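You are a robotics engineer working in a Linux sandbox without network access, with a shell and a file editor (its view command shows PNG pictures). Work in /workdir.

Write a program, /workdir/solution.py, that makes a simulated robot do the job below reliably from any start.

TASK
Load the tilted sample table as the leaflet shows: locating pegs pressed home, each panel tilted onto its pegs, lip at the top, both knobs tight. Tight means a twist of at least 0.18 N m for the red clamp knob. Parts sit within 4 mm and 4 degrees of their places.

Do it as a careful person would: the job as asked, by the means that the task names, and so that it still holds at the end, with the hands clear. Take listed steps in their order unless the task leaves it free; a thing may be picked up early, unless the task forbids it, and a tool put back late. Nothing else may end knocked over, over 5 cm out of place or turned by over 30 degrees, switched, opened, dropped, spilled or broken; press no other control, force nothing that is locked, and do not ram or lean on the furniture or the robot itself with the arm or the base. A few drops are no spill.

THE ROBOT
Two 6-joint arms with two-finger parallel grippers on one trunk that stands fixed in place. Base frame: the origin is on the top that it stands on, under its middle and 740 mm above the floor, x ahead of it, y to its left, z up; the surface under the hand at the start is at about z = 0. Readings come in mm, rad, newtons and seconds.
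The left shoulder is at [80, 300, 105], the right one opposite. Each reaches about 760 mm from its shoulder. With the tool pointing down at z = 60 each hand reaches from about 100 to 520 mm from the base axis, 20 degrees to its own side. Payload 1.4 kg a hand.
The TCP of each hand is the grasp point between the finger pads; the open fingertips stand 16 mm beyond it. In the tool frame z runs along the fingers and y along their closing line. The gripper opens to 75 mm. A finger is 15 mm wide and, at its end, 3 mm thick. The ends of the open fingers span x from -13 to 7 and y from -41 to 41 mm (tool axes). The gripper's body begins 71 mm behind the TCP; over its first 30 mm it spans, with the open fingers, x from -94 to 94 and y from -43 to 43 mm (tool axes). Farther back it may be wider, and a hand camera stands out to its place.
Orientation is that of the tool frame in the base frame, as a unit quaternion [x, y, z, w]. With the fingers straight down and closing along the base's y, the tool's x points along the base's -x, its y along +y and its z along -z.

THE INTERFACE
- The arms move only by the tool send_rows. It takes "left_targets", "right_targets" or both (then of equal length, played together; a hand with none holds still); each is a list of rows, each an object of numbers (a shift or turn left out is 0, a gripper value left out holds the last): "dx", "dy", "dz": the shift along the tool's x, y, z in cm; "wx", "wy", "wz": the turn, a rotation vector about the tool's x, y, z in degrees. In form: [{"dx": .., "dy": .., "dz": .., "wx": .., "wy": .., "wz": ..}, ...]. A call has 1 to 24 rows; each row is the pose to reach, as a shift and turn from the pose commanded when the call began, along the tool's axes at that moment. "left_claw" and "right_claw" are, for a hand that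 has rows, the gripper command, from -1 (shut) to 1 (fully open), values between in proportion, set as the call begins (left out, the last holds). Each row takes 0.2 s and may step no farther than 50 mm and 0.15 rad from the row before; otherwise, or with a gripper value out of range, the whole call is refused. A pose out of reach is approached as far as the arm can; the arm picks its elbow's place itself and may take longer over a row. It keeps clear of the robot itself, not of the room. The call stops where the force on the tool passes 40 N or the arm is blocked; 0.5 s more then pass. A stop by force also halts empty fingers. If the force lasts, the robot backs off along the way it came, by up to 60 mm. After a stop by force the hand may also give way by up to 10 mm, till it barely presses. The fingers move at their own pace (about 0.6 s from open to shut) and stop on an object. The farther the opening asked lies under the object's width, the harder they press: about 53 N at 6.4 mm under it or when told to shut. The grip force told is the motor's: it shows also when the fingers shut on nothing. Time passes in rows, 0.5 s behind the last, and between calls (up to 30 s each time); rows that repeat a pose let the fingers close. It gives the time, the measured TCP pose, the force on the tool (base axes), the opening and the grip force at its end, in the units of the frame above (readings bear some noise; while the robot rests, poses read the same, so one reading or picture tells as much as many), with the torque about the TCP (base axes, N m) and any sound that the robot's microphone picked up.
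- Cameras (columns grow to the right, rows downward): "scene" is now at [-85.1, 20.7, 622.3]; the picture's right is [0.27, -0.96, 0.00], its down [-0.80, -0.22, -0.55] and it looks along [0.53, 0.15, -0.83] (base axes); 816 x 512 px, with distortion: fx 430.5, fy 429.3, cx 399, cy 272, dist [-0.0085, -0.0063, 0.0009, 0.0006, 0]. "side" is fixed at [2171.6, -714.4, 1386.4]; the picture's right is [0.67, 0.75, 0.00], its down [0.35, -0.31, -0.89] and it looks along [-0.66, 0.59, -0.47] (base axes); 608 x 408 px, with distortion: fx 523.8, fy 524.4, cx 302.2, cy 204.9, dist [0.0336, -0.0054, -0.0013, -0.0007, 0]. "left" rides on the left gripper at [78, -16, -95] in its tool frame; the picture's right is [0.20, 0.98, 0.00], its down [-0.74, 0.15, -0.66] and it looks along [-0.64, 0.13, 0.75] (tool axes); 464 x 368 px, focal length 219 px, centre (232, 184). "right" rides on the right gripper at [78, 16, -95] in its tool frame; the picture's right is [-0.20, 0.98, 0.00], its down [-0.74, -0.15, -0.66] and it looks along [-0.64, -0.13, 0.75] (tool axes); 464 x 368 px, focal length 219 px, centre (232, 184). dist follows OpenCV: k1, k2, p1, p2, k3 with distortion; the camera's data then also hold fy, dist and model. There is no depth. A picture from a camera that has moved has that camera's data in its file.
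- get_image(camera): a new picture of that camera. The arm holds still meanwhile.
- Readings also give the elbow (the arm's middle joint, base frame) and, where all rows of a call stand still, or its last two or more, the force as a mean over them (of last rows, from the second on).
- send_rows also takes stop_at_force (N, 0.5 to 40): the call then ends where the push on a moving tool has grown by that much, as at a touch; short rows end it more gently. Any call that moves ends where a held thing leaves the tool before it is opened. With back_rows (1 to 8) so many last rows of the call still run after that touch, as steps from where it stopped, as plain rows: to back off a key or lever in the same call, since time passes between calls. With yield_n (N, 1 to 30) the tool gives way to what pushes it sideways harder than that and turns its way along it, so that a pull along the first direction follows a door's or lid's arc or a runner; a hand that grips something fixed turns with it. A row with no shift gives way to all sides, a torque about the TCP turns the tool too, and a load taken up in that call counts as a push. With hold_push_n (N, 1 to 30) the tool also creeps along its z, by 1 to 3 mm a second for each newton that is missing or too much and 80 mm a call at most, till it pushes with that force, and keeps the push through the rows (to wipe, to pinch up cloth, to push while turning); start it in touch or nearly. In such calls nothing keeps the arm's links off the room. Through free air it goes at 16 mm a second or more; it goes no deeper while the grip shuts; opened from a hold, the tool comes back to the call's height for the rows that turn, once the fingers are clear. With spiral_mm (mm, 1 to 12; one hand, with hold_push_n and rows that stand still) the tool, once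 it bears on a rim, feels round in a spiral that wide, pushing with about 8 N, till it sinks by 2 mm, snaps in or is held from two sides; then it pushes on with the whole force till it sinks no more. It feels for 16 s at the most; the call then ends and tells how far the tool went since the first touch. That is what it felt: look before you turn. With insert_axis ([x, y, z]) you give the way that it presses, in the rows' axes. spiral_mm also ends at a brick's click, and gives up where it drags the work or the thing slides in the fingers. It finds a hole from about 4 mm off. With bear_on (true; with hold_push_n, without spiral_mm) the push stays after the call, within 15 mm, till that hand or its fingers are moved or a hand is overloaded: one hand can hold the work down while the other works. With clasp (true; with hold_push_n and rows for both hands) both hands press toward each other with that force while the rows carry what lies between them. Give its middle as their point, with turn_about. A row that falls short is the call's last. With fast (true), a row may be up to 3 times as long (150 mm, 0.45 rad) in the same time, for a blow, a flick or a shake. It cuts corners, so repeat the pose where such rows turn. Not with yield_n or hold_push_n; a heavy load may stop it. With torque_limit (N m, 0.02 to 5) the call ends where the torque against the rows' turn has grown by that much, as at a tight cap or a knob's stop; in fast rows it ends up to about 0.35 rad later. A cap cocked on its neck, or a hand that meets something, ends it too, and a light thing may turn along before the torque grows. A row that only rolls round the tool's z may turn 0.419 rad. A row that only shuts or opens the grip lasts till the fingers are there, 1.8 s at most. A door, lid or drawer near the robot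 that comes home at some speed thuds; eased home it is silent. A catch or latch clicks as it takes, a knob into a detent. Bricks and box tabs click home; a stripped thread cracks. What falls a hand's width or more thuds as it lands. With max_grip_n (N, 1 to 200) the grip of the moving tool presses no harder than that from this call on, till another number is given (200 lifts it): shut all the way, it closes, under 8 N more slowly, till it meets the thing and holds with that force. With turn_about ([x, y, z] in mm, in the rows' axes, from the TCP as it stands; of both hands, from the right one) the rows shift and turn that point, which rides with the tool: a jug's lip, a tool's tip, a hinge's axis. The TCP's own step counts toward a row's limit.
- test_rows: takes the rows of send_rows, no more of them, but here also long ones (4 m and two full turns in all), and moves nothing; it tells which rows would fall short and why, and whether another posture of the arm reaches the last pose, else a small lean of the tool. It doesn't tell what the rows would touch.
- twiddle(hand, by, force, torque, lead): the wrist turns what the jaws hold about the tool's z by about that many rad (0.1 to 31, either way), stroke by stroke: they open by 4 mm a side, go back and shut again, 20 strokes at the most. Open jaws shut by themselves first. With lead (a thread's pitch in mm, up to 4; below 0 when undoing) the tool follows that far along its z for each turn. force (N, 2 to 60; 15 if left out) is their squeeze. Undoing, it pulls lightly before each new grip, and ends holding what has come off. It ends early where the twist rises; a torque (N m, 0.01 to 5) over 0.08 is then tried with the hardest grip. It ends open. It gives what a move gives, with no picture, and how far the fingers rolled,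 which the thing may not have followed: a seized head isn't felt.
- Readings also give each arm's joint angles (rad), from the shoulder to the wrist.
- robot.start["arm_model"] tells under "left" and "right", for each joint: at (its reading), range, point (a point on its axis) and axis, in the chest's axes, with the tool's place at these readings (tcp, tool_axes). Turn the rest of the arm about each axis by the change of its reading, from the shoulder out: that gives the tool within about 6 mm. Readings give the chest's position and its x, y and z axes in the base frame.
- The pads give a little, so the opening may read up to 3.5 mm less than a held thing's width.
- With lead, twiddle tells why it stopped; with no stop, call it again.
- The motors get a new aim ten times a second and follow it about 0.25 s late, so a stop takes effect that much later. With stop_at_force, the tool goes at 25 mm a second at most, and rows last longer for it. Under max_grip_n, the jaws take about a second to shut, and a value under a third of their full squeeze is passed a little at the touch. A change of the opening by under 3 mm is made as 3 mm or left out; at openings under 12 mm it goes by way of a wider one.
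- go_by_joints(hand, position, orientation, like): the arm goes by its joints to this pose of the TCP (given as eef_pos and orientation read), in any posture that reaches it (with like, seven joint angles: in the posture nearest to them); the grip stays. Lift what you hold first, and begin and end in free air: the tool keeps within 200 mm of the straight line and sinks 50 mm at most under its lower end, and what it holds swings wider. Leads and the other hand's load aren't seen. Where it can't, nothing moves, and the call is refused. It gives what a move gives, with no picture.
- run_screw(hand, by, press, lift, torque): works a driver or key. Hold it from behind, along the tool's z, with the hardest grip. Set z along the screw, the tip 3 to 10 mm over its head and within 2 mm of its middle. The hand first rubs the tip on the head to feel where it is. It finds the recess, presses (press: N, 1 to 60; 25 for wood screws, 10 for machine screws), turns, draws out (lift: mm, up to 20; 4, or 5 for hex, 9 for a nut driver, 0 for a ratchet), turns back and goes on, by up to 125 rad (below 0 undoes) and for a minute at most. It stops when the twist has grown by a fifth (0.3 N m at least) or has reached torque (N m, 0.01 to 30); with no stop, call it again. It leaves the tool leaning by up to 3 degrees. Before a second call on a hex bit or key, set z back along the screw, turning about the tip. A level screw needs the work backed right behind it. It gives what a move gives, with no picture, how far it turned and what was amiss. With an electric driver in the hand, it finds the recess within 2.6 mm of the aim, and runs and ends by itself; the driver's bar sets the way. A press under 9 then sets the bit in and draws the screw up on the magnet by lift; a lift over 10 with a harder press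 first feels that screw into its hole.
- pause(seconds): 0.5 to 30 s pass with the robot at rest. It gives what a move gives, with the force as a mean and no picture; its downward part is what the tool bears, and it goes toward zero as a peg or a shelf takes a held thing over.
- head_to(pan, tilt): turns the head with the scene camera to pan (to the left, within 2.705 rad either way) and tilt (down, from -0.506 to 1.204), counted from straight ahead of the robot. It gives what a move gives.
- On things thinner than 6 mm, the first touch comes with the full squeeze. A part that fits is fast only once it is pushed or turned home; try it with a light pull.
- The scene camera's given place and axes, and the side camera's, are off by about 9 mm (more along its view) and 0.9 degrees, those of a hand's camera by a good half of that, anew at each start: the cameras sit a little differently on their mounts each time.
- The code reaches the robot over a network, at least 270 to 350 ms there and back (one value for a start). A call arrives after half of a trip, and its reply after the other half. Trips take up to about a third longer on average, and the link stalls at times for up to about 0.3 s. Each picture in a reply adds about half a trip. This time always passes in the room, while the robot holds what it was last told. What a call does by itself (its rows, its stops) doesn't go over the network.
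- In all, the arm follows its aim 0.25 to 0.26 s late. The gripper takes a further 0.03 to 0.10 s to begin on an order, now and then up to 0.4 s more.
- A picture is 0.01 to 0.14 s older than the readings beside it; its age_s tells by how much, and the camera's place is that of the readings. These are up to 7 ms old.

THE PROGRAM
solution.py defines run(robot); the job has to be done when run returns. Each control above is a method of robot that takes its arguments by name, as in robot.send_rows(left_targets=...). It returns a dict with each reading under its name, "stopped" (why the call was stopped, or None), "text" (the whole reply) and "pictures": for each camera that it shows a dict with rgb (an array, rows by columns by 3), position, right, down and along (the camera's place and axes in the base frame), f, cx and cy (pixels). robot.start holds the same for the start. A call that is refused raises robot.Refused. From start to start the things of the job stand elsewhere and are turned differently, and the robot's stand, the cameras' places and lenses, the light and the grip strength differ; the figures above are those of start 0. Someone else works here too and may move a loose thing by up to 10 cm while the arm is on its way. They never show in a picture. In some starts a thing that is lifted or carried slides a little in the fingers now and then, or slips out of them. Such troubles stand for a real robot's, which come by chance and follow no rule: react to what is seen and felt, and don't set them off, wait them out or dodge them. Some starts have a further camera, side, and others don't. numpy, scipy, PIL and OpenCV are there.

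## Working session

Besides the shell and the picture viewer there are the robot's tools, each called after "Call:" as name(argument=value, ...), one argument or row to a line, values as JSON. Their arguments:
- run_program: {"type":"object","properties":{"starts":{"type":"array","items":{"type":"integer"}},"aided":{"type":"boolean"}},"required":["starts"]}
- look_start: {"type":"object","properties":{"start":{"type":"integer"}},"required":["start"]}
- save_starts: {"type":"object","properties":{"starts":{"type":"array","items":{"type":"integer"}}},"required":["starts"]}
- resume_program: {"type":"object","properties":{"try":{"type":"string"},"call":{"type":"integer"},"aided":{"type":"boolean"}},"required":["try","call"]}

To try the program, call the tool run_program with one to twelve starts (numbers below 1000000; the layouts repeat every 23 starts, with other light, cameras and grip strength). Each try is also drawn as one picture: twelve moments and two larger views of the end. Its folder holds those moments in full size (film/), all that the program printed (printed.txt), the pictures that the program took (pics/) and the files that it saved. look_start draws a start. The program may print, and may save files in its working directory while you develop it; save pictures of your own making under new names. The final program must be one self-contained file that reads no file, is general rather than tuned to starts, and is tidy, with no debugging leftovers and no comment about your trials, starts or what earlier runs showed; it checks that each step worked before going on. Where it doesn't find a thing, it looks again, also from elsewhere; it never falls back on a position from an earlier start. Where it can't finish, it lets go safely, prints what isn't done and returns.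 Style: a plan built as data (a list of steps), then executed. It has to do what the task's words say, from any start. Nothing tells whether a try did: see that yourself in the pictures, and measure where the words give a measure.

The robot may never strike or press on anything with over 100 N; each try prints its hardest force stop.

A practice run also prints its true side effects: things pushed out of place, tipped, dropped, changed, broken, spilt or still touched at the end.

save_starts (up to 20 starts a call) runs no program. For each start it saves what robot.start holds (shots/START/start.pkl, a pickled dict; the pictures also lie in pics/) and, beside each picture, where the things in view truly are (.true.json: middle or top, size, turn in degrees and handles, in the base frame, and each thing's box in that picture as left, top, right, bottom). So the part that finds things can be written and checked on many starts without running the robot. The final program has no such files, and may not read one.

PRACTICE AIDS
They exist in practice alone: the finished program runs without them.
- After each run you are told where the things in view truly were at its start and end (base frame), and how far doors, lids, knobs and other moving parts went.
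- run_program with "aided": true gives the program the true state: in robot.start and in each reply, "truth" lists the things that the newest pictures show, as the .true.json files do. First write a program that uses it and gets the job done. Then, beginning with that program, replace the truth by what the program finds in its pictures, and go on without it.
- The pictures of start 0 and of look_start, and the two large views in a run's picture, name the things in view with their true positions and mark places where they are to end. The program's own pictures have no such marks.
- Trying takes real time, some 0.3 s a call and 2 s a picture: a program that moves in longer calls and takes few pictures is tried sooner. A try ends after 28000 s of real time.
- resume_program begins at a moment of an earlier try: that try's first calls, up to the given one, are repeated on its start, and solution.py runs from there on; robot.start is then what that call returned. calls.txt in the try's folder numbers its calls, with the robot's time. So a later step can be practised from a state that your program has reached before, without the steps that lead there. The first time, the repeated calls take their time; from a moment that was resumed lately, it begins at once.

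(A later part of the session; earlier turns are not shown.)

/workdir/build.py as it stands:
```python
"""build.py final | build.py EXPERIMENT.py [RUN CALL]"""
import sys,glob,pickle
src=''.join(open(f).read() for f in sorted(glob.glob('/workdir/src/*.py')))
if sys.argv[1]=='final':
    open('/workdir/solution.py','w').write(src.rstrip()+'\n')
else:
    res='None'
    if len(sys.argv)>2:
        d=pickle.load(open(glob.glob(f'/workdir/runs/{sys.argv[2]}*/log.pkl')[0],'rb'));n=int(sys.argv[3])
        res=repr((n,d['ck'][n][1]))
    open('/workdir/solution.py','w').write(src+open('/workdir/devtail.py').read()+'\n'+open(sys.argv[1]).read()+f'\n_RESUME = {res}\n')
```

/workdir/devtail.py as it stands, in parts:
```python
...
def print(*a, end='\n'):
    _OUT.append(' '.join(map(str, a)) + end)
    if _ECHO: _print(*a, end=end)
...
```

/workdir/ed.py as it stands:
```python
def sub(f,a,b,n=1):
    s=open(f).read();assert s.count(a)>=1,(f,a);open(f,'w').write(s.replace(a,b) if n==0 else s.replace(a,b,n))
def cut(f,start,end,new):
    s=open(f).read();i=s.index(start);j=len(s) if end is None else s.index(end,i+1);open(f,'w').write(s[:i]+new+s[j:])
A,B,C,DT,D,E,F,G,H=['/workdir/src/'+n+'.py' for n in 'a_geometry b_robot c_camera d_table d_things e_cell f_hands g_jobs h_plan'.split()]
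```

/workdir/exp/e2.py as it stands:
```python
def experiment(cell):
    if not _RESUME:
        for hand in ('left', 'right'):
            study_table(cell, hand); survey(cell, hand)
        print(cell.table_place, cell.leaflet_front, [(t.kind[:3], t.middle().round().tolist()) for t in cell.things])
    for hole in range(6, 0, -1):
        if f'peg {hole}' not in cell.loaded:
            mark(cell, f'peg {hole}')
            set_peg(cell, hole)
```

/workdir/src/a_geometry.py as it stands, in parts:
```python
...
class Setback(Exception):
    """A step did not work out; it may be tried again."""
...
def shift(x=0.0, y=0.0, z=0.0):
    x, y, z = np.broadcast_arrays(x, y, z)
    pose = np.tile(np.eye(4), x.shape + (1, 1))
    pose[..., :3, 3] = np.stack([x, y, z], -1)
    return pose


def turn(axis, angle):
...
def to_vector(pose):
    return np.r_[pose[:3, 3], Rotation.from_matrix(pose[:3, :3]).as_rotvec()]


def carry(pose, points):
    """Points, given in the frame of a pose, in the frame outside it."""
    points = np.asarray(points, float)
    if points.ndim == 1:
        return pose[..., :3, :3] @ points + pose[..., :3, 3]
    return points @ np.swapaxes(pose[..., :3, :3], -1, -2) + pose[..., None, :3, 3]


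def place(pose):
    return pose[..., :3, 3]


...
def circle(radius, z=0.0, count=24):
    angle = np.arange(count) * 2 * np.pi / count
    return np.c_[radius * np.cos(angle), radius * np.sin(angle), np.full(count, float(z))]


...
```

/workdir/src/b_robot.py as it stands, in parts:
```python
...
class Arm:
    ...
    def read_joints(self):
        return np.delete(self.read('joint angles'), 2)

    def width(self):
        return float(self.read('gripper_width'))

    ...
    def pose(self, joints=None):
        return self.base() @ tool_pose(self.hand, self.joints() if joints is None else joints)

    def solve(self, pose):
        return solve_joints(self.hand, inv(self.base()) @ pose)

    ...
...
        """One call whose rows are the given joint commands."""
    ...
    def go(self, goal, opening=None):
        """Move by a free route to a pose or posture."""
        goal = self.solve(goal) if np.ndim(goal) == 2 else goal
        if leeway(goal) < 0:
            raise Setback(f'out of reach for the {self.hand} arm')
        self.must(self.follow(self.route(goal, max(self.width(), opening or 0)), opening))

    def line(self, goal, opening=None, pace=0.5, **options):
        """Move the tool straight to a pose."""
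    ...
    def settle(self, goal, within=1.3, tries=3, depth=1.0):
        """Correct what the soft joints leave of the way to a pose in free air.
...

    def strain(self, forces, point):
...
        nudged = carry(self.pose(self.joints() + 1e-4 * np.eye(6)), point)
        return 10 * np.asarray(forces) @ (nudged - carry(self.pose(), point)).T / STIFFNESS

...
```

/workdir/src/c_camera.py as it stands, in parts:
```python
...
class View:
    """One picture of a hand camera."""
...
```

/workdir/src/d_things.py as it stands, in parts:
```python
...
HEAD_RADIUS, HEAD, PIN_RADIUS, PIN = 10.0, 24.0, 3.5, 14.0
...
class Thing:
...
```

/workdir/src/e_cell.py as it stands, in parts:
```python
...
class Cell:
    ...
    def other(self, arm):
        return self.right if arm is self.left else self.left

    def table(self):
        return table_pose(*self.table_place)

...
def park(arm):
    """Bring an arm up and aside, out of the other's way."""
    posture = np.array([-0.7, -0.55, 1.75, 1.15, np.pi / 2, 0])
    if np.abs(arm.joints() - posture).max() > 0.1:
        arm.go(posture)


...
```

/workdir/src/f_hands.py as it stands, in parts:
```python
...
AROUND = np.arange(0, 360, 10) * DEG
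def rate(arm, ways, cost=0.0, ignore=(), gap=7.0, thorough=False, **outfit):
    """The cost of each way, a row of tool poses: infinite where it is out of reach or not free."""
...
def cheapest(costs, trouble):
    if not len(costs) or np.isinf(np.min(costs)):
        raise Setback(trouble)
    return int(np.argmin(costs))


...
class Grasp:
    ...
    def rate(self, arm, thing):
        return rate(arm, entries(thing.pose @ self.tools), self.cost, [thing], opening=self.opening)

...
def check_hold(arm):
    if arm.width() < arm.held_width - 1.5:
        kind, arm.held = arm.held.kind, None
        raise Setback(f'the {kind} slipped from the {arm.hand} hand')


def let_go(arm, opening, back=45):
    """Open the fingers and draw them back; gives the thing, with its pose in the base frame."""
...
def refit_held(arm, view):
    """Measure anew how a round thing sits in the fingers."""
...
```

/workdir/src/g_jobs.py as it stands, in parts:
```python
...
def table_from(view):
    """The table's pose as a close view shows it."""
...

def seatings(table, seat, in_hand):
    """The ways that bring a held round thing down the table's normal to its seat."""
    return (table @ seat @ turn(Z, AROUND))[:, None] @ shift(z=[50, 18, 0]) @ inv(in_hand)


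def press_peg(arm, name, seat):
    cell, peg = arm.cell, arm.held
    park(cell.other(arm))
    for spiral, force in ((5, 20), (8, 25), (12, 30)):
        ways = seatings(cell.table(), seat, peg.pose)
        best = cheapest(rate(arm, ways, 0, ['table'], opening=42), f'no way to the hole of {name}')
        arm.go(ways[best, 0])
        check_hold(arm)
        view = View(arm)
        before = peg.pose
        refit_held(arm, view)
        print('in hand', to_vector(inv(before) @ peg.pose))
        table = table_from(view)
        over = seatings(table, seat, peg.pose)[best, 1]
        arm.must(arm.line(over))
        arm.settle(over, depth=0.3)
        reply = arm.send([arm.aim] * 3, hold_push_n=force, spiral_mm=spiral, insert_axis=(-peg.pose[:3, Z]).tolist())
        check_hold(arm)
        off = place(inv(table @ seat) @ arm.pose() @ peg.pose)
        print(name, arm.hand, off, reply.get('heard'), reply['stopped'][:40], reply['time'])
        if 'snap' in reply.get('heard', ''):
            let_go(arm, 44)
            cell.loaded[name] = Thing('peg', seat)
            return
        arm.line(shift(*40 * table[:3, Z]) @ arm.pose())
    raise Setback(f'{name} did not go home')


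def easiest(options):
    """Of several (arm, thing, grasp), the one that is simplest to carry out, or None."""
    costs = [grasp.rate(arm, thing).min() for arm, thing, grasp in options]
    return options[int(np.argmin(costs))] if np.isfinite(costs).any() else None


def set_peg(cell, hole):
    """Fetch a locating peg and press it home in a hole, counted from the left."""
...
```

Call:
resume_program(
  try="017_start0",
  call=89,
)

```text
start 0: the program ran to its end; ended at 609 s after 140 calls; force stops 0; side effects: tt peg2 is still touched; picture: runs/020_start0/film.png
truly, at the start (base frame, mm): silver sample panel middle [152.0, 460.0, 41.0], turned -122.0 degrees; gold sample panel middle [440.0, 510.0, 41.0], turned -112.0 degrees; black sample panel middle [523.0, -87.0, 41.0], turned -61.0 degrees; white locating peg middle [220.0, 33.0, 10.0], turned -3.0 degrees; white locating peg middle [277.0, 3.0, 10.0], turned -16.0 degrees; white locating peg middle [238.0, -120.0, 25.0], turned -90.0 degrees; white locating peg middle [292.0, -120.0, 25.0], turned -90.0 degrees; white locating peg middle [277.0, -253.0, 10.0], turned 42.0 degrees; white locating peg middle [292.0, -172.0, 25.0], turned -90.0 degrees; red clamp knob middle [417.0, -219.0, 13.0], turned -47.0 degrees; red clamp knob middle [435.0, -332.0, 13.0], turned -76.0 degrees; peg block middle [265.0, -120.0, 10.0], turned -90.0 degrees; panel rest middle [152.0, 460.0, 15.0], turned -122.0 degrees; panel rest middle [523.0, -87.0, 15.0], turned -61.0 degrees; panel rest middle [440.0, 510.0, 15.0], turned -112.0 degrees; batch tag carton middle [700.0, -435.0, 45.0], turned -101.0 degrees
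truly, at the end (base frame, mm): silver sample panel middle [152.0, 460.0, 41.0], turned -122.0 degrees; gold sample panel middle [440.0, 510.0, 41.0], turned -112.0 degrees; black sample panel middle [523.0, -87.0, 41.0], turned -61.0 degrees; white locating peg middle [220.0, 33.0, 10.0], turned -3.0 degrees; white locating peg middle [277.0, 3.0, 10.0], turned -16.0 degrees; white locating peg middle [325.0, 105.0, 69.0], turned -97.0 degrees; white locating peg middle [292.0, -120.0, 25.0], turned -90.0 degrees; white locating peg middle [277.0, -253.0, 10.0], turned 42.0 degrees; white locating peg middle [329.0, 43.0, 67.0], turned -57.0 degrees; red clamp knob middle [417.0, -219.0, 13.0], turned -47.0 degrees; red clamp knob middle [435.0, -332.0, 13.0], turned -76.0 degrees; peg block middle [265.0, -120.0, 10.0], turned -90.0 degrees; panel rest middle [152.0, 460.0, 15.0], turned -122.0 degrees; panel rest middle [523.0, -87.0, 15.0], turned -61.0 degrees; panel rest middle [440.0, 510.0, 15.0], turned -112.0 degrees
7 -3. ] [-1.4 -4.8  0.2] [-0.7 -1.1 -3.3] [-0.2 -1.3 -3.2] [ 0.8  0.2 -5.8] [ 1.1  0.4 -6.8] [ -4. -14.]
10 [ 1.7  0.4 -7.9] [ -6. -13.] None [-4.94, 1.87, 3.67] None
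15 [  1.7   0.  -13.1] [-13. -18.] None [-6.73, -0.12, 4.84] None
20 [  3.    0.9 -15. ] [-17. -19.] None [-10.43, -0.23, 7.94] None

calls 229 pictures 1 cpu 0.9
```

```bash
cd /workdir && cat runs/020*/out.txt
```

```text
table 109 0.83 [-0.44 -0.45  0.79]
3 [ 3.7 -4.6] [ 2.7 -4.9  3.9] [ 4.7 -4.  -2.9] [ 4.1 -3.4 -2.5] [ 4.4 -3.9 -2.8] [ 4.1 -3.4 -2.5] [ 2.9 -6.6 -2.9] [6. 8.]
5 [ 0.8 -1. ] [ 1.  -0.9  3.4] [ 1.7  0.7 -6.4] [-2. -3.]
3 [-0.8 -0.4] [-0.  -1.4  2.9] [-0.2 -0.1 -3.8] [ 1.   0.1 -6.8] [-5. -2.]
5 [-3.6 -0.4] [-2.9 -0.5  2.6] [-3.   0.8 -3.6] [-3.1  1.1 -3.4] [-3.5  0.6 -3.5] [-2.3  0.5 -4.7] [-4.3 -3.6 -3.4] [ 8. 14.]
3 [-1.6  6. ] [-1.9  5.9  4. ] [-1.6  7.3 -2.8] [-1.9  7.7 -2.5] [-1.7  7.  -3.2] [-1.7  5.4 -3.3] [-1.6  3.2 -2.9] [ 5. 11.]
5 [ 0.4 -0.6] [ 0.1 -1.4  2.3] [ 1.1  0.5 -7.4] [-1. -5.]
3 [-0.5 -1.2] [-0.1 -1.7  3.1] [-0.7 -1.9 -3.1] [-0.6 -2.2 -2.9] [-0.7 -2.3 -3. ] [-1.  -2.8 -2.9] [-0.9 -5.8 -2.9] [ 8. 21.]
5 [-1.9 -0.7] [-2.7 -0.8  3.5] [-1.6  0.4 -2.8] [-1.5  0.4 -3.4] [-2.1  0.5 -3.1] [-2.9 -1.2 -3.1] [-3.9 -2.7 -3.2] [ 9. 10.]
3 [ 0.9 -0.4] [ 1.4 -1.4  2.2] [ 0.9  0.5 -6.5] [ 4. -4.]
5 [ 1.7 -0.4] [ 2.5 -0.4  1.9] [ 1.6  0.6 -7.1] [-1. -5.]
3 [0.  2.8] [0.4 3.2 2.6] [ 0.2  3.9 -2.9] [ 0.5  3.6 -3. ] [-0.1  3.9 -3.1] [-0.4  2.1 -3.1] [-0.3  1.8 -3. ] [5. 5.]
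5 [ 1.  -0.9] [ 0.6 -1.   1.7] [ 1.4 -0.  -6.7] [-0. -2.]
3 [-0.3  1. ] [-0.4  0.6  1.8] [-0.9  2.4 -3.1] [-0.7  2.3 -3.2] [-0.9  2.1 -2.9] [-2.3 -0.2 -3.2] [-2.3 -0.2 -3.2] [8. 5.]
5 [ 3.5 -0.5] [ 3.3 -1.8  2.1] [ 4.2 -0.8 -3.5] [ 4.2 -0.7 -3.4] [ 3.8 -0.5 -2.9] [ 1.3  0.4 -5.7] [ 1.4  0.8 -6.9] [10. -1.]
3 [-0.4  1.8] [-0.4  3.2  3.9] [-0.1  2.4 -3.2] [-0.1  2.6 -3.1] [-0.5  2.9 -2.9] [-0.5  2.5 -2.8] [-0.9 -0.7 -2.9] [5. 7.]
5 [-1.6 -0.5] [-2.2 -0.3  3.9] [-1.2  0.7 -3.3] [-1.2 -0.1 -3.5] [-1.1 -0.1 -3.5] [-1.9 -2.5 -3. ] [-2.  -5.3 -3.4] [ 6. 18.]
3 [1.6 1. ] [ 1.2 -0.1  2. ] [ 2.1  0.7 -4.9] [ 1.3 -0.3 -5.8] [ 1.4  0.5 -6.4] [6. 4.]
5 [0.2 1.2] [0.6 0.5 2.6] [ 1.1  0.  -6.8] [-4.  1.]
3 [-5.1  1.8] [-5.4  3.8  2.4] [-3.9  6.7 -2.8] [-3.6  6.1 -3.3] [-4.5  4.7 -3. ] [-4.1  4.8 -4.4] [-4.   2.8 -4.4] [-3. 11.]
5 [-1.7 -3. ] [-1.4 -4.8  0.2] [-0.7 -1.1 -3.3] [-0.2 -1.3 -3.2] [ 0.8  0.2 -5.8] [ 1.1  0.4 -6.8] [ -4. -14.]
10 [ 1.7  0.4 -7.9] [ -6. -13.] None [-4.94, 1.87, 3.67] None
15 [  1.7   0.  -13.1] [-13. -18.] None [-6.73, -0.12, 4.84] None
20 [  3.    0.9 -15. ] [-17. -19.] None [-10.43, -0.23, 7.94] None
```

```bash
cd /workdir && python3 - <<'E'
from ed import *
cut(G,"def seatings(","def easiest(",'''def seatings(table, seat, in_hand):
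    """The ways that bring a held round thing down the table's normal to its seat."""
    return (table @ seat @ turn(Z, AROUND))[:, None] @ shift(z=[50, 18, 0]) @ inv(in_hand)


def aim_at(arm, seat):
    """Bring a held round thing before its seat and look at both; gives the pose that it is to have."""
    cell, thing = arm.cell, arm.held
    park(cell.other(arm))
    ways = seatings(cell.table(), seat, thing.pose)
    best = cheapest(rate(arm, ways, 0, ['table'], opening=arm.width() + 24), f'no way to the seat of the {thing.kind}')
    arm.go(ways[best, 0])
    check_hold(arm)
    view = View(arm)
    before = thing.pose
    refit_held(arm, view)
    print('in hand', to_vector(inv(before) @ thing.pose)[[0, 1, 2, 4]], end=' ')
    return table_from(view) @ seat @ turn(Z, AROUND[best])


def height_over(arm, home):
    return carry(inv(home), place(arm.pose() @ arm.held.pose))[Z]


def bear_down(arm, home, heights, forces, sway=0.0):
    """Aim a held thing at heights over its home and push it along its axis, with a little circling."""
    in_hand = arm.held.pose
    now = shift(*carry(inv(home), place(arm.pose() @ in_hand)))
    postures = arm.solve(home @ shift(now[X, 3], now[Y, 3], heights) @ inv(in_hand))
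    postures -= arm.solve(home @ now @ inv(in_hand))
    angle = np.arange(len(forces)) * np.pi / 3
    sway = sway * np.sin(np.linspace(0, np.pi, len(forces)))
    push = np.c_[sway * np.cos(angle), sway * np.sin(angle), -np.asarray(forces, float)] @ home[:3, :3].T
    return arm.send(arm.unstrained() + postures + np.sign(postures[-1]) * STICTION + arm.strain(push, place(in_hand)), learn=0)


TAPS = np.vstack([np.zeros((2, 3)), circle(1.7, count=6), circle(3.2, count=8)])


def tap_in(arm, home, entry):
    """Tap a held thing around its seat till it passes the height at which it would bear on the rim."""
    for k, offset in enumerate(TAPS):
        over = home @ shift(*offset[:2], entry + 3.5) @ inv(arm.held.pose)
        arm.line(over, pace=0.3, learn=0)
        arm.settle(over, within=0.8, depth=0.25)
        was = carry(inv(home), place(arm.pose() @ arm.held.pose))
        bear_down(arm, home, entry - np.minimum(np.linspace(-1, 14, 12), 6), np.clip(np.arange(12) - 2, 0, 5), 1.5)
        check_hold(arm)
        print(f'tap{k}', was.round(1), round(entry - height_over(arm, home), 1), end=' ')
        if height_over(arm, home) < entry - 7:
            return True
        arm.line(home @ shift(*offset[:2], entry + 10) @ inv(arm.held.pose), learn=0)
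    return False


def press_peg(arm, name, seat):
    for _ in range(3):
        home = aim_at(arm, seat)
        if tap_in(arm, home, PIN):
            for force in (14, 21, 28, 34):
                heard = bear_down(arm, home, np.zeros(4), [force - 6, force, force, force]).get('heard', '')
                print(force, round(height_over(arm, home), 1), heard, end=' ')
                if 'snap' in heard:
                    bear_down(arm, home, np.full(3, height_over(arm, home) + 3), [force / 2, 0, 0])
                    print(name, arm.hand, round(height_over(arm, home), 1))
                    let_go(arm, 44)
                    arm.cell.loaded[name] = Thing('peg', seat)
                    return
        arm.line(home @ shift(z=45) @ inv(arm.held.pose), learn=0)
    raise Setback(f'{name} did not go home')


''')
sub(B,"    def strain(self",'''    def unstrained(self):
        """The command under which the arm would rest where it is."""
        return self.read_joints()

    def strain(self''')
E
grep -n "def follow" -A26 src/b_robot.py | grep -n "options"; python3 build.py exp/e2.py 016 80
```

```text
1:243:    def follow(self, postures, opening=None, pace=1.0, **options):
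22:264-            reply = self.send(aims, opening, heading, **options)
```

Call:
resume_program(
  try="016_start0",
  call=80,
  aided=true,
)

```text
start 0: the program ran to its end; ended at 603 s after 247 calls; force stops 0; side effects: tt peg2 is still touched; picture: runs/021_start0/film.png
truly, at the start (base frame, mm): silver sample panel middle [152.0, 460.0, 41.0], turned -122.0 degrees; gold sample panel middle [440.0, 510.0, 41.0], turned -112.0 degrees; black sample panel middle [523.0, -87.0, 41.0], turned -61.0 degrees; white locating peg middle [220.0, 33.0, 10.0], turned -3.0 degrees; white locating peg middle [277.0, 3.0, 10.0], turned -16.0 degrees; white locating peg middle [238.0, -120.0, 25.0], turned -90.0 degrees; white locating peg middle [292.0, -120.0, 25.0], turned -90.0 degrees; white locating peg middle [277.0, -253.0, 10.0], turned 42.0 degrees; white locating peg middle [292.0, -172.0, 25.0], turned -90.0 degrees; red clamp knob middle [417.0, -219.0, 13.0], turned -47.0 degrees; red clamp knob middle [435.0, -332.0, 13.0], turned -76.0 degrees; peg block middle [265.0, -120.0, 10.0], turned -90.0 degrees; panel rest middle [152.0, 460.0, 15.0], turned -122.0 degrees; panel rest middle [523.0, -87.0, 15.0], turned -61.0 degrees; panel rest middle [440.0, 510.0, 15.0], turned -112.0 degrees; batch tag carton middle [700.0, -435.0, 45.0], turned -101.0 degrees
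truly, at the end (base frame, mm): silver sample panel middle [152.0, 460.0, 41.0], turned -122.0 degrees; gold sample panel middle [440.0, 510.0, 41.0], turned -112.0 degrees; black sample panel middle [523.0, -87.0, 41.0], turned -61.0 degrees; white locating peg middle [220.0, 33.0, 10.0], turned -3.0 degrees; white locating peg middle [277.0, 3.0, 10.0], turned -16.0 degrees; white locating peg middle [292.0, 107.0, 98.0], turned -96.0 degrees; white locating peg middle [292.0, -120.0, 25.0], turned -90.0 degrees; white locating peg middle [277.0, -253.0, 10.0], turned 42.0 degrees; white locating peg middle [329.0, 43.0, 67.0], turned -57.0 degrees; red clamp knob middle [417.0, -219.0, 13.0], turned -47.0 degrees; red clamp knob middle [435.0, -332.0, 13.0], turned -76.0 degrees; peg block middle [265.0, -120.0, 10.0], turned -90.0 degrees; panel rest middle [152.0, 460.0, 15.0], turned -122.0 degrees; panel rest middle [523.0, -87.0, 15.0], turned -61.0 degrees; panel rest middle [440.0, 510.0, 15.0], turned -112.0 degrees
py", line 1592, in experiment
    set_peg(cell, hole)
    ~~~~~~~^^^^^^^^^^^^
  File "solution.py", line 1497, in set_peg
    return press_peg(option[0], name, seat)
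  File "solution.py", line 1477, in press_peg
    raise Setback(f'{name} did not go home')
<run_path>.Setback: peg 5 did not go home


calls 327 pictures 4 cpu 3.1
```

```bash
cd /workdir && cat runs/021*/out.txt | cut -c1-600
```

```text
--- peg 5 call 80 t 173.9
in hand [0.79 0.38 0.21 0.  ] table 105 0.81 [-0.39 -0.1   0.88]
tap0 [-0.  -0.6 18.4] 3.6 tap1 [-0.2  0.  18.2] 3.1 tap2 [ 2.3  2.6 20.8] 3.3 tap3 [ 0.9  2.5 16.5] 3.6 tap4 [-0.8  0.4 16.7] 3.5 tap5 [-1.4 -0.5 16.6] 3.3 tap6 [-1.3 -1.7 15.8] 3.8 tap7 [-0.3 -3.6 15.7] 3.6 tap8 [ 2.7  0.1 18.4] 4.0 tap9 [ 1.8  2.5 18.8] 3.9 tap10 [-0.1  3.4 18. ] 3.4 tap11 [-2.4  2.4 17. ] 3.3 tap12 [-4.7 -1.4 15.4] 3.6 tap13 [-3.8 -3.7 16.2] 3.7 tap14 [-0.9 -2.6 16.8] 3.4 tap15 [ 2.5 -2.9 17.8] 3.6 in hand [ 0.36  0.12 -0.22 -0.  ] table 103 0.84 [-0.19  0.26  0.76]
tap0 [ 0.1 -0.1 19. ] 3.5 tap1 [-0.5 -0.8 17.2] 3.6 tap2 [ 1.9  0.2 17.3] 3.9 tap3 [ 1.9  0.  16.9] 3.8 tap4 [ 0.1  0.5 16.4] 3.9 tap5 [-1.7 -0.1 17.1] 3.2 tap6 [-2.  -1.7 16.3] 3.4 tap7 [ 1.6 -1.  16.6] 3.9 tap8 [ 3.4 -0.3 18.3] 3.2 tap9 [ 2.6  2.5 16.8] 4.0 tap10 [-0.5  1.3 16.1] 3.6 tap11 [-1.   1.1 16.4] 4.1 tap12 [-3.6 -1.2 16.7] 3.9 tap13 [-2.8 -2.7 16.9] 3.6 tap14 [-0.3 -3.2 15.9] 3.9 tap15 [ 2.4 -2.7 16.7] 3.5 in hand [ 0.16  0.03 -0.03 -0.  ] table 105 0.83 [-0.35  0.22  1.07]
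tap0 [ 0.3 -0.  19.3] 4.6 tap1 [ 1.7 -0.1 16.9] 4.2 tap2 [ 1.5 -0.1 17.3] 4.1 tap3 [-0.9  0.2 16.1] 4.3 tap4 [-1.   3.4 18.5] 4.2 tap5 [-2.1  0.1 16.6] 4.0 tap6 [-0.7 -1.6 16.5] 4.1 tap7 [ 1.2 -0.8 18.1] 3.8 tap8 [ 2.9  0.6 18.8] 3.4 tap9 [ 2.   2.5 17.8] 4.1 tap10 [-1.7  1.3 15.6] 4.2 tap11 [-1.9  1.2 16.6] 4.1 tap12 [-1.6  1.  17.2] 4.2 tap13 [-3.  -0.9 16.2] 4.4 tap14 [-0.4 -3.6 16.8] 3.9 tap15 [ 2.1 -1.7 18.3] 4.5 Traceback (most recent call last):
  File "solution.py", line 1575, in run
    experiment(cell)
    ~~~~~~~~~~^^^^^^
  File "solution.py", line 1592, in experiment
    set_peg(cell, hole)
    ~~~~~~~^^^^^^^^^^^^
  File "solution.py", line 1497, in set_peg
    return press_peg(option[0], name, seat)
  File "solution.py", line 1477, in press_peg
    raise Setback(f'{name} did not go home')
<run_path>.Setback: peg 5 did not go home
```

```bash
cd /workdir && ls && wc -l src/*.py && cat src/a_geometry.py src/b_robot.py
```

```text
build.py
calls.py
collect.py
det.py
dev.py
devtail.py
ed.py
exp
fit12.pkl
fit12b.pkl
fr.py
g.py
geom.py
layouts.pkl
lib0.py
m2.py
m3.py
model.py
pics
runs
shots
show.py
sight.pkl
solution.py
src
start0
t1.py
tools.py
truth_all.txt
v
vis0.py
  120 src/a_geometry.py
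  331 src/b_robot.py
  197 src/c_camera.py
  127 src/d_table.py
  267 src/d_things.py
  144 src/e_cell.py
  209 src/f_hands.py
  115 src/g_jobs.py
 1510 total
"""Load the tilted sample table: six locating pegs, three panels, two clamp knobs.

Lengths are in mm and angles in rad. A pose is a 4 x 4 matrix in the base frame.
The job is the list PLAN at the end of the file; run() works through it.
"""
import itertools
from dataclasses import dataclass

import cv2
import numpy as np
from numpy.linalg import inv, norm
from scipy.optimize import least_squares
from scipy.sparse.csgraph import dijkstra
from scipy.spatial.transform import Rotation

X, Y, Z = 0, 1, 2
DEG = np.pi / 180


class Setback(Exception):
    """A step did not work out; it may be tried again."""


# ---------------------------------------------------------------- geometry

def shift(x=0.0, y=0.0, z=0.0):
    x, y, z = np.broadcast_arrays(x, y, z)
    pose = np.tile(np.eye(4), x.shape + (1, 1))
    pose[..., :3, 3] = np.stack([x, y, z], -1)
    return pose


def turn(axis, angle):
    pose = np.tile(np.eye(4), np.shape(angle) + (1, 1))
    i, j = (axis + 1) % 3, (axis + 2) % 3
    pose[..., i, i] = pose[..., j, j] = np.cos(angle)
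    pose[..., j, i] = np.sin(angle)
    pose[..., i, j] = -np.sin(angle)
    return pose


def frame(rotation, position):
    pose = shift(*position)
    pose[:3, :3] = rotation
    return pose


def from_vector(vector):
    """The pose of a shift and a rotation vector."""
    return frame(cv2.Rodrigues(np.array(vector[3:], float))[0], vector[:3])


def to_vector(pose):
    return np.r_[pose[:3, 3], Rotation.from_matrix(pose[:3, :3]).as_rotvec()]


def carry(pose, points):
    """Points, given in the frame of a pose, in the frame outside it."""
    points = np.asarray(points, float)
    if points.ndim == 1:
        return pose[..., :3, :3] @ points + pose[..., :3, 3]
    return points @ np.swapaxes(pose[..., :3, :3], -1, -2) + pose[..., None, :3, 3]


def place(pose):
    return pose[..., :3, 3]


def unit(vector):
    return vector / (norm(vector, axis=-1, keepdims=True) + 1e-12)


def between(start, end, share):
    """The pose that lies a share of the straight way from start to end."""
    return start @ from_vector(to_vector(inv(start) @ end) * share)


def pointing(yaw, pitch, roll=0.0):
    """A tool whose fingers lean from straight down by pitch, toward the bearing yaw."""
    return turn(Z, yaw) @ turn(Y, np.pi - pitch) @ turn(Z, roll)


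def grid(*ranges):
    """All combinations of the values, as one flat array for each range."""
    return [values.ravel() for values in np.meshgrid(*ranges, indexing='ij')]


def circle(radius, z=0.0, count=24):
    angle = np.arange(count) * 2 * np.pi / count
    return np.c_[radius * np.cos(angle), radius * np.sin(angle), np.full(count, float(z))]


def corners(low, high):
    return np.array(list(itertools.product(*zip(low, high))), float)


def box(pose, low, high):
    """An obstacle: the way into its own frame and its half sizes."""
    low, high = np.array(low, float), np.array(high, float)
    return inv(pose @ shift(*(low + high) / 2)), (high - low) / 2


def box_distance(obstacle, points):
    inward, half = obstacle
    beyond = np.abs(points @ inward[:3, :3].T + inward[:3, 3]) - half
    return norm(np.maximum(beyond, 0), axis=-1) + np.minimum(beyond.max(-1), 0)


def balls(start, end, radius, count):
    return np.c_[np.linspace(start, end, count), np.full(count, radius)]


def ball_gap(several, single):
    """For each of several sets of balls, the gap to one other set, up to 60 mm."""
    (centres, radii), (theirs, sizes) = several, single
    near = np.all((theirs > centres.min((0, 1)) - 165) & (theirs < centres.max((0, 1)) + 165), -1)
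    squares = (centres ** 2).sum(-1)[..., None] + (theirs[near] ** 2).sum(-1) - 2 * centres @ theirs[near].T
    return (np.sqrt(np.abs(squares)) - radii[:, None] - sizes[near]).min((1, 2), initial=60)


# ---------------------------------------------------------------- the arms

SIDE = {'left': -1, 'right': 1}
LOWEST = np.array([-2.583, -1.535, 0.035, -1.535, 0.035, -2.059])
HIGHEST = np.array([3.019, 2.059, 3.054, 1.535, 3.106, 2.059])
SHOULDER = np.array([20.0, 0, 105])
UPPER_ARM = 264.0
FOREARM = np.array([-60.0, 0, 245])
WRIST = 74.0
TOOL = np.array([44.0, 0, 166.3])
FINGERTIP = 16.0
FULL_OPENING = 75.0
STICTION = np.array([4.5, 9, 10, 7.5, 8.5, 7]) / 1000    # how far each joint trails its command
STIFFNESS = np.array([80, 80, 80, 10, 10, 10])          # in N m per rad
# What a joint's reading lacks, in mrad: a fixed part, a part per N m of load, and its play.
USUAL_ERRORS = np.array([[0, 7, -6, 20, 3, 0], [0, 0.55, 0.9, 2.5, 10.5, 0], [-2.6, -0.25, 0.15, -0.2, -0.65, -0.6]]) / 1000
ERROR_DOUBT = np.array([[12, 7, 10, 42, 32, 45], [0.1, 0.4, 0.9, 2.5, 2.5, 0.1], [0.5, 0.3, 0.3, 0.3, 0.5, 0.4]]) / 1000
# How the arm's foot stands off its nominal place, as a shift and a rotation vector.
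USUAL_STAND = np.array([5, -1, -3.5, 0, -0.018, 0])
STAND_DOUBT = np.array([12, 3.5, 2.5, 0.005, 0.006, 1e-4])
JOINT_COST = np.array([1.0, 1.0, 0.8, 0.5, 0.4, 0.3])
ROW_SHIFT, ROW_TURN, ROWS = 36.0, 0.115, 24
ROW_KEYS = ('dx', 'dy', 'dz', 'wx', 'wy', 'wz')
ROOM = 20.0    # clearance on the way from one place to another


def foot(hand):
    return np.array([60.0, -300.0 * SIDE[hand], 0])


def links(hand, joints):
    """The frames of upper arm, forearm, wrist and tool."""
    side, q = SIDE[hand], np.moveaxis(joints, -1, 0)
    upper = shift(*foot(hand)) @ turn(Z, side * q[0]) @ shift(*SHOULDER) @ turn(Y, q[1])
    fore = upper @ shift(z=UPPER_ARM) @ turn(Y, q[2])
    wrist = fore @ shift(*FOREARM) @ turn(Y, q[3])
    tool = (wrist @ shift(z=WRIST) @ turn(X, side * (q[4] - np.pi / 2))
            @ turn(Z, side * q[5]) @ shift(*TOOL))
    return upper, fore, wrist, tool


def tool_pose(hand, joints):
    return links(hand, joints)[3]


def solve_joints(hand, pose):
    """The joint angles for a tool pose, elbow up; NaN where it lies too far."""
    side = SIDE[hand]
    x, y, z = np.moveaxis(carry(pose, -TOOL) - foot(hand), -1, 0)
    bearing = np.arctan2(y, x)
    local = turn(Z, -bearing) @ pose
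    pitch = np.arctan2(local[..., 0, 2], local[..., 2, 2]) % (2 * np.pi)
    out = np.hypot(x, y) - SHOULDER[X] - WRIST * np.sin(pitch)
    up = z - SHOULDER[Z] - WRIST * np.cos(pitch)
    fore = norm(FOREARM)
    cosine = (out ** 2 + up ** 2 - UPPER_ARM ** 2 - fore ** 2) / (2 * UPPER_ARM * fore)
    bend = np.arccos(np.where(np.abs(cosine) <= 1, cosine, np.nan))
    lift = np.arctan2(out, up) - np.arctan2(fore * np.sin(bend), UPPER_ARM + fore * np.cos(bend))
    elbow = bend + np.arctan2(-FOREARM[X], FOREARM[Z])
    return np.stack([side * bearing, lift, elbow, pitch - lift - elbow,
                     np.pi / 2 - side * np.arcsin(np.clip(local[..., 1, 2], -1, 1)),
                     side * np.arctan2(local[..., 1, 0], local[..., 1, 1])], -1)


def leeway(joints):
    """How far the joints are from their limits, a stretched elbow and a folded wrist."""
    low = np.maximum(LOWEST, [-2.2, -1.2, 0.55, -9, 0.35, -9])
    high = np.minimum(HIGHEST, [2.2, 9, 2.85, 9, 2.8, 9])
    return np.nan_to_num(np.minimum(joints - low, high - joints).min(-1), nan=-1.0)


def weight_torque(hand, joints):
    """Roughly what the arm's own weight asks of each joint, in N m."""
    upper, fore, wrist, tool = links(hand, joints)
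    masses = [(1.5, carry(upper, [0, 0, UPPER_ARM / 2])), (1.0, carry(fore, FOREARM / 2)),
              (0.9, carry(wrist, [-25, 0, WRIST])), (0.8, carry(tool, [-40, 0, -85]))]
    hinges = [(place(link), link[..., :3, Y]) for link in (upper, fore, wrist)]
    hinges.append((carry(wrist, [0, 0, WRIST]), SIDE[hand] * wrist[..., :3, X]))
    torque = np.zeros(np.shape(joints))
    for k, (point, axis) in enumerate(hinges):
        for mass, centre in masses[k:]:
            lever = centre - point
            torque[..., k + 1] += mass * 9.81e-3 * (lever[..., X] * axis[..., Y] - lever[..., Y] * axis[..., X])
    return torque


def finger_balls(opening):
    """Balls (x, y, z, radius) that fill the fingers, in the tool frame."""
    parts = []
    for side, (back, count) in itertools.product((-1, 1), ((1.5, 3), (8, 3), (16, 4), (26, 4), (38, 5), (52, 5))):
        radius = 1.5 + 0.17 * back
        y, z = side * (opening / 2 + radius), FINGERTIP - back
        parts.append(balls([6 - radius, y, z], [-6 - back + 1.4 * radius, y, z], radius, count))
    return np.vstack(parts)


def body_balls(hand):
    """Balls that fill the gripper's body and its camera."""
    parts = [balls([-74, side * 24, -80], [-13, side * 24, -80], 21, 3) for side in (-1, 1)]
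    parts += [balls([-86, side * 38, -57], [-2, side * 38, -57], 9, 5) for side in (-1, 1)]
    parts.append(balls([-44, 0, -120], [-44, 0, -165], 35, 2))
    parts.append(balls([20, 8 * SIDE[hand], -112], [55, 12 * SIDE[hand], -110], 13, 2))
    return np.vstack(parts + [[86, 16 * SIDE[hand], -105, 22]])


LINK_BALLS = (balls([0, 0, 0], [0, 0, UPPER_ARM], 52, 5),
              balls([-60, 0, 0], [-60, 0, 220], 42, 5),
              np.array([[0, 0, 0, 42], [-55, 0, WRIST, 44], [0, 0, WRIST, 40]], float))


class Arm:
    """One arm: where it truly is, what it would touch, and how to move it."""

    def __init__(self, cell, hand):
        self.cell, self.hand = cell, hand
        self.aim = self.read_joints()     # the joint command that stands
        self.heading = np.zeros(6)        # the way each joint went last
        self.errors = USUAL_ERRORS
        self.stand = USUAL_STAND
        self.told_mount = inv(self.read_pose()) @ camera_pose(cell.reading['pictures'][hand])
        self.mount = self.told_mount
        self.sightings = []
        self.held = None                  # a thing, with its pose in the tool frame

    def read(self, name):
        return self.cell.reading[f'{self.hand}_{name}']

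    def read_pose(self):
        return frame(Rotation.from_quat(self.read('orientation')).as_matrix(), self.read('eef_pos'))

    def read_joints(self):
        return np.delete(self.read('joint angles'), 2)

    def width(self):
        return float(self.read('gripper_width'))

    def slack(self):
        return np.clip(self.aim - self.read_joints(), -STICTION, STICTION)

    def misreading(self, joints, heading):
        offset, give, play = self.errors
        return offset + give * weight_torque(self.hand, joints) + play * heading

    def joints(self):
        return self.read_joints() + self.misreading(self.read_joints(), self.heading)

    def base(self):
        return shift(*foot(self.hand)) @ from_vector(self.stand) @ shift(*-foot(self.hand))

    def pose(self, joints=None):
        return self.base() @ tool_pose(self.hand, self.joints() if joints is None else joints)

    def solve(self, pose):
        return solve_joints(self.hand, inv(self.base()) @ pose)

    def shape(self, joints, opening=None, held=None, snug=0.0):
        """The centres and radii of the balls that fill the arm, from the shoulder out.

        Fingers and load, whose places are known best, count as thinner by snug.
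        """
        held = held or self.held
        tip = [finger_balls(self.width() if opening is None else opening)] + ([held.balls()] if held else [])
        groups = LINK_BALLS + (np.vstack([body_balls(self.hand), np.vstack(tip) - [0, 0, 0, snug]]),)
        centres = [carry(self.base() @ link, group[:, :3]) for link, group in zip(links(self.hand, joints), groups)]
        return np.concatenate(centres, -2), np.concatenate([group[:, 3] for group in groups])

    def clearance(self, joints, ignore=(), **outfit):
        """For each posture, the gap to the nearest obstacle, up to 60 mm."""
        centres, radii = self.shape(np.atleast_2d(joints), **outfit)
        upper, outer = len(LINK_BALLS[0]), sum(map(len, LINK_BALLS[:2]))
        gap = np.minimum((centres[..., Z] - radii).min(-1), 60)
        middle, sweep = centres.mean(0), norm(np.ptp(centres, axis=0), axis=-1)
        for name, obstacle in self.cell.obstacles():
            if name not in ignore and name != self.hand:
                near = box_distance(obstacle, middle) < 60 + radii + sweep
                if near.any():
                    gap = np.minimum(gap, (box_distance(obstacle, centres[:, near]) - radii[near]).min(-1))
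        own = np.concatenate([centres[:, :upper], np.tile(foot(self.hand) + [0, 0, 45], (len(centres), 1, 1))], 1)
        apart = norm(centres[:, outer:, None] - own[:, None], axis=-1) - radii[outer:, None] - 55
        gap = np.minimum(gap, apart.min((1, 2)))
        other = self.cell.other(self)
        if other not in ignore:
            gap = np.minimum(gap, ball_gap((centres, radii), other.shape(other.joints())))
        return gap

    def route(self, goal, opening=None):
        """Postures that lead clear of everything from here to the goal."""
        ends = np.array([self.joints(), goal])
        end_gaps = self.clearance(ends, opening=opening)

        def is_free(a, b):
            way = np.linspace(a, b, 3 + int(norm((b - a) * JOINT_COST) / 0.025))
            near_ends = end_gaps - 1.5 + 40 * norm((way[:, None] - ends) * JOINT_COST, axis=-1)
            return np.all(self.clearance(way, opening=opening) >= np.minimum(near_ends.min(1), ROOM))

        if is_free(*ends):
            return [goal]
        raised = self.solve(np.array([move for pose in self.pose(ends) for far in (30, 70, 120)
                                      for move in (shift(z=far) @ pose, pose @ shift(z=-far))]))
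        for spread in (0.15, 0.3, 0.6):
            share = self.cell.chance.uniform(size=(70, 1))
            drawn = (ends[0] + share * (ends[1] - ends[0]) + spread * np.array([0, -1, 0, 0, 0, 0])
                     + spread * self.cell.chance.normal(size=(70, 6)))
            nodes = np.vstack([raised, drawn])
            nodes = nodes[leeway(nodes) > 0.03]
            nodes = np.vstack([ends, nodes[self.clearance(nodes, opening=opening) > min(ROOM, end_gaps.min() + 10)]])
            length = norm((nodes[:, None] - nodes) * JOINT_COST, axis=-1) + 0.1
            checked = set()
            for _ in range(150):
                before = dijkstra(length, indices=0, return_predecessors=True)[1]
                if before[1] < 0:
                    break
                chain = [1]
                while chain[0] != 0:
                    chain.insert(0, before[chain[0]])
                for edge in zip(chain, chain[1:]):
                    if edge not in checked and not is_free(*nodes[list(edge)]):
                        length[edge] = length[edge[::-1]] = 0
                        break
                    checked.add(edge)
                else:
                    return list(nodes[chain[1:]])
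        raise Setback(f'no free way for the {self.hand} arm')

    def send(self, aims, opening=None, heading=None, learn=0.25, **options):
        """One call whose rows are the given joint commands."""
        rows = []
        for pose in inv(tool_pose(self.hand, self.aim)) @ tool_pose(self.hand, np.array(aims)):
            step = to_vector(pose)
            rows.append(dict(zip(ROW_KEYS, np.r_[step[:3] / 10, step[3:] / DEG].tolist())))
        if opening is not None:
            options[f'{self.hand}_claw'] = float(np.clip(2 * opening / FULL_OPENING - 1, -1, 1))
        before = self.read_joints()
        reply = self.cell.call('send_rows', **{f'{self.hand}_targets': rows}, **options)
        after = self.read_joints()
        moved = np.abs(after - before) > 0.0015
        self.heading = np.where(moved, np.sign(after - before) if heading is None else heading, self.heading)
        lead = aims[-1] - after
        usual = np.where(moved, self.heading * STICTION, np.clip(lead, -STICTION, STICTION))
        self.aim = after if reply['stopped'] else aims[-1] + learn * np.clip(usual - lead, -0.012, 0.012)
        return reply

    def follow(self, postures, opening=None, pace=1.0, **options):
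        """Move through true postures, easing in and out and leading each joint by its stiction."""
        way = np.array([self.joints()] + list(postures))
        way = np.vstack([way[:1]] + [np.linspace(a, b, 13)[1:] for a, b in zip(way, way[1:])])
        poses = self.pose(way)
        turns = Rotation.from_matrix((inv(poses[:-1]) @ poses[1:])[:, :3, :3]).magnitude()
        effort = np.maximum(norm(np.diff(place(poses), axis=0), axis=-1) / ROW_SHIFT, turns / ROW_TURN)
        effort = np.maximum(effort, np.abs(np.diff(way, axis=0)).max(-1) / 0.2)
        along = np.r_[0, np.cumsum(effort / pace + 1e-9)]
        calls = int(along[-1] / (ROWS - 3)) + 1
        count = int(np.ceil(along[-1] / calls)) + 2
        speed = np.minimum(np.minimum(np.arange(1, count + 1), np.arange(count, 0, -1)) / 3, 1)
        last = way[0]
        for call in range(calls):
            aims, heading, slack = [], self.heading, self.slack()
            for at in (call + np.cumsum(speed) / speed.sum()) * along[-1] / calls:
                posture = np.array([np.interp(at, along, column) for column in way.T])
                slack = np.clip(slack + 12 * (posture - last), -STICTION, STICTION)
                heading = np.where(np.abs(slack) >= STICTION, np.sign(slack), heading)
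                aims.append(posture - self.misreading(posture, heading) + slack)
                last = posture
            reply = self.send(aims, opening, heading, **options)
            if reply['stopped']:
                break
        return reply

    def must(self, reply):
        if reply['stopped']:
            raise Setback(f"the {self.hand} arm was stopped: {reply['stopped']}")

    def go(self, goal, opening=None):
        """Move by a free route to a pose or posture."""
        goal = self.solve(goal) if np.ndim(goal) == 2 else goal
        if leeway(goal) < 0:
            raise Setback(f'out of reach for the {self.hand} arm')
        self.must(self.follow(self.route(goal, max(self.width(), opening or 0)), opening))

    def line(self, goal, opening=None, pace=0.5, **options):
        """Move the tool straight to a pose."""
        start = self.pose()
        step = to_vector(inv(start) @ goal)
        count = 1 + int(norm(step[:3]) / 10 + norm(step[3:]) / 0.1)
        postures = self.solve(np.array([between(start, goal, k / count) for k in range(1, count + 1)]))
        if leeway(postures[-1]) < -0.03 or np.isnan(postures).any():
            raise Setback(f'out of reach for the {self.hand} arm')
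        return self.follow(postures, opening, pace, **options)

    def settle(self, goal, within=1.3, tries=3, depth=1.0):
        """Correct what the soft joints leave of the way to a pose in free air.

        A joint that has to turn back jumps a little, so as few as possible are moved.
        """
        weights = np.array([1, 1, depth, 30, 30, 30])
        for _ in range(tries):
            back = inv(self.pose())
            miss = weights * to_vector(back @ goal)
            nudged = back @ self.pose(self.joints() + 1e-4 * np.eye(6))
            slopes = np.array([weights * to_vector(pose) for pose in nudged]).T / 1e-4
            choices = []
            for used in itertools.product((0, 1), repeat=6):
                part = slopes * used
                step = np.linalg.solve(part.T @ part + 400 * np.eye(6), part.T @ miss)
                jump = np.where(step * self.heading < 0, 0.003, 0.0012) * norm(part, axis=0)
                choices.append((norm(np.r_[miss - slopes @ step, jump]), step))
            left, step = min(choices, key=lambda choice: choice[0])
            if norm(miss) < max(within, 1.15 * left):
                break
            heading = np.where(step != 0, np.sign(step), self.heading)
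            step -= self.errors[2] * (heading - self.heading)
            lead = np.maximum(0.65 * STICTION, np.minimum(heading * (self.aim - self.read_joints()), 1.5 * STICTION))
            aim = np.where(step != 0, self.read_joints() + step + heading * lead, self.aim)
            self.must(self.send([(self.aim + aim) / 2, aim], heading=heading, learn=0))
        return norm(weights * to_vector(inv(self.pose()) @ goal))

    def unstrained(self):
        """The command under which the arm would rest where it is."""
        return self.read_joints()

    def strain(self, forces, point):
        """The joint offsets at which the soft joints bear with forces on a point of the tool."""
        nudged = carry(self.pose(self.joints() + 1e-4 * np.eye(6)), point)
        return 10 * np.asarray(forces) @ (nudged - carry(self.pose(), point)).T / STIFFNESS

    def grip(self, opening, force=200):
        """Open or shut the fingers on the spot; gives their width."""
        self.send([self.aim] * 3, opening, learn=0, max_grip_n=force)
        return self.width()
```

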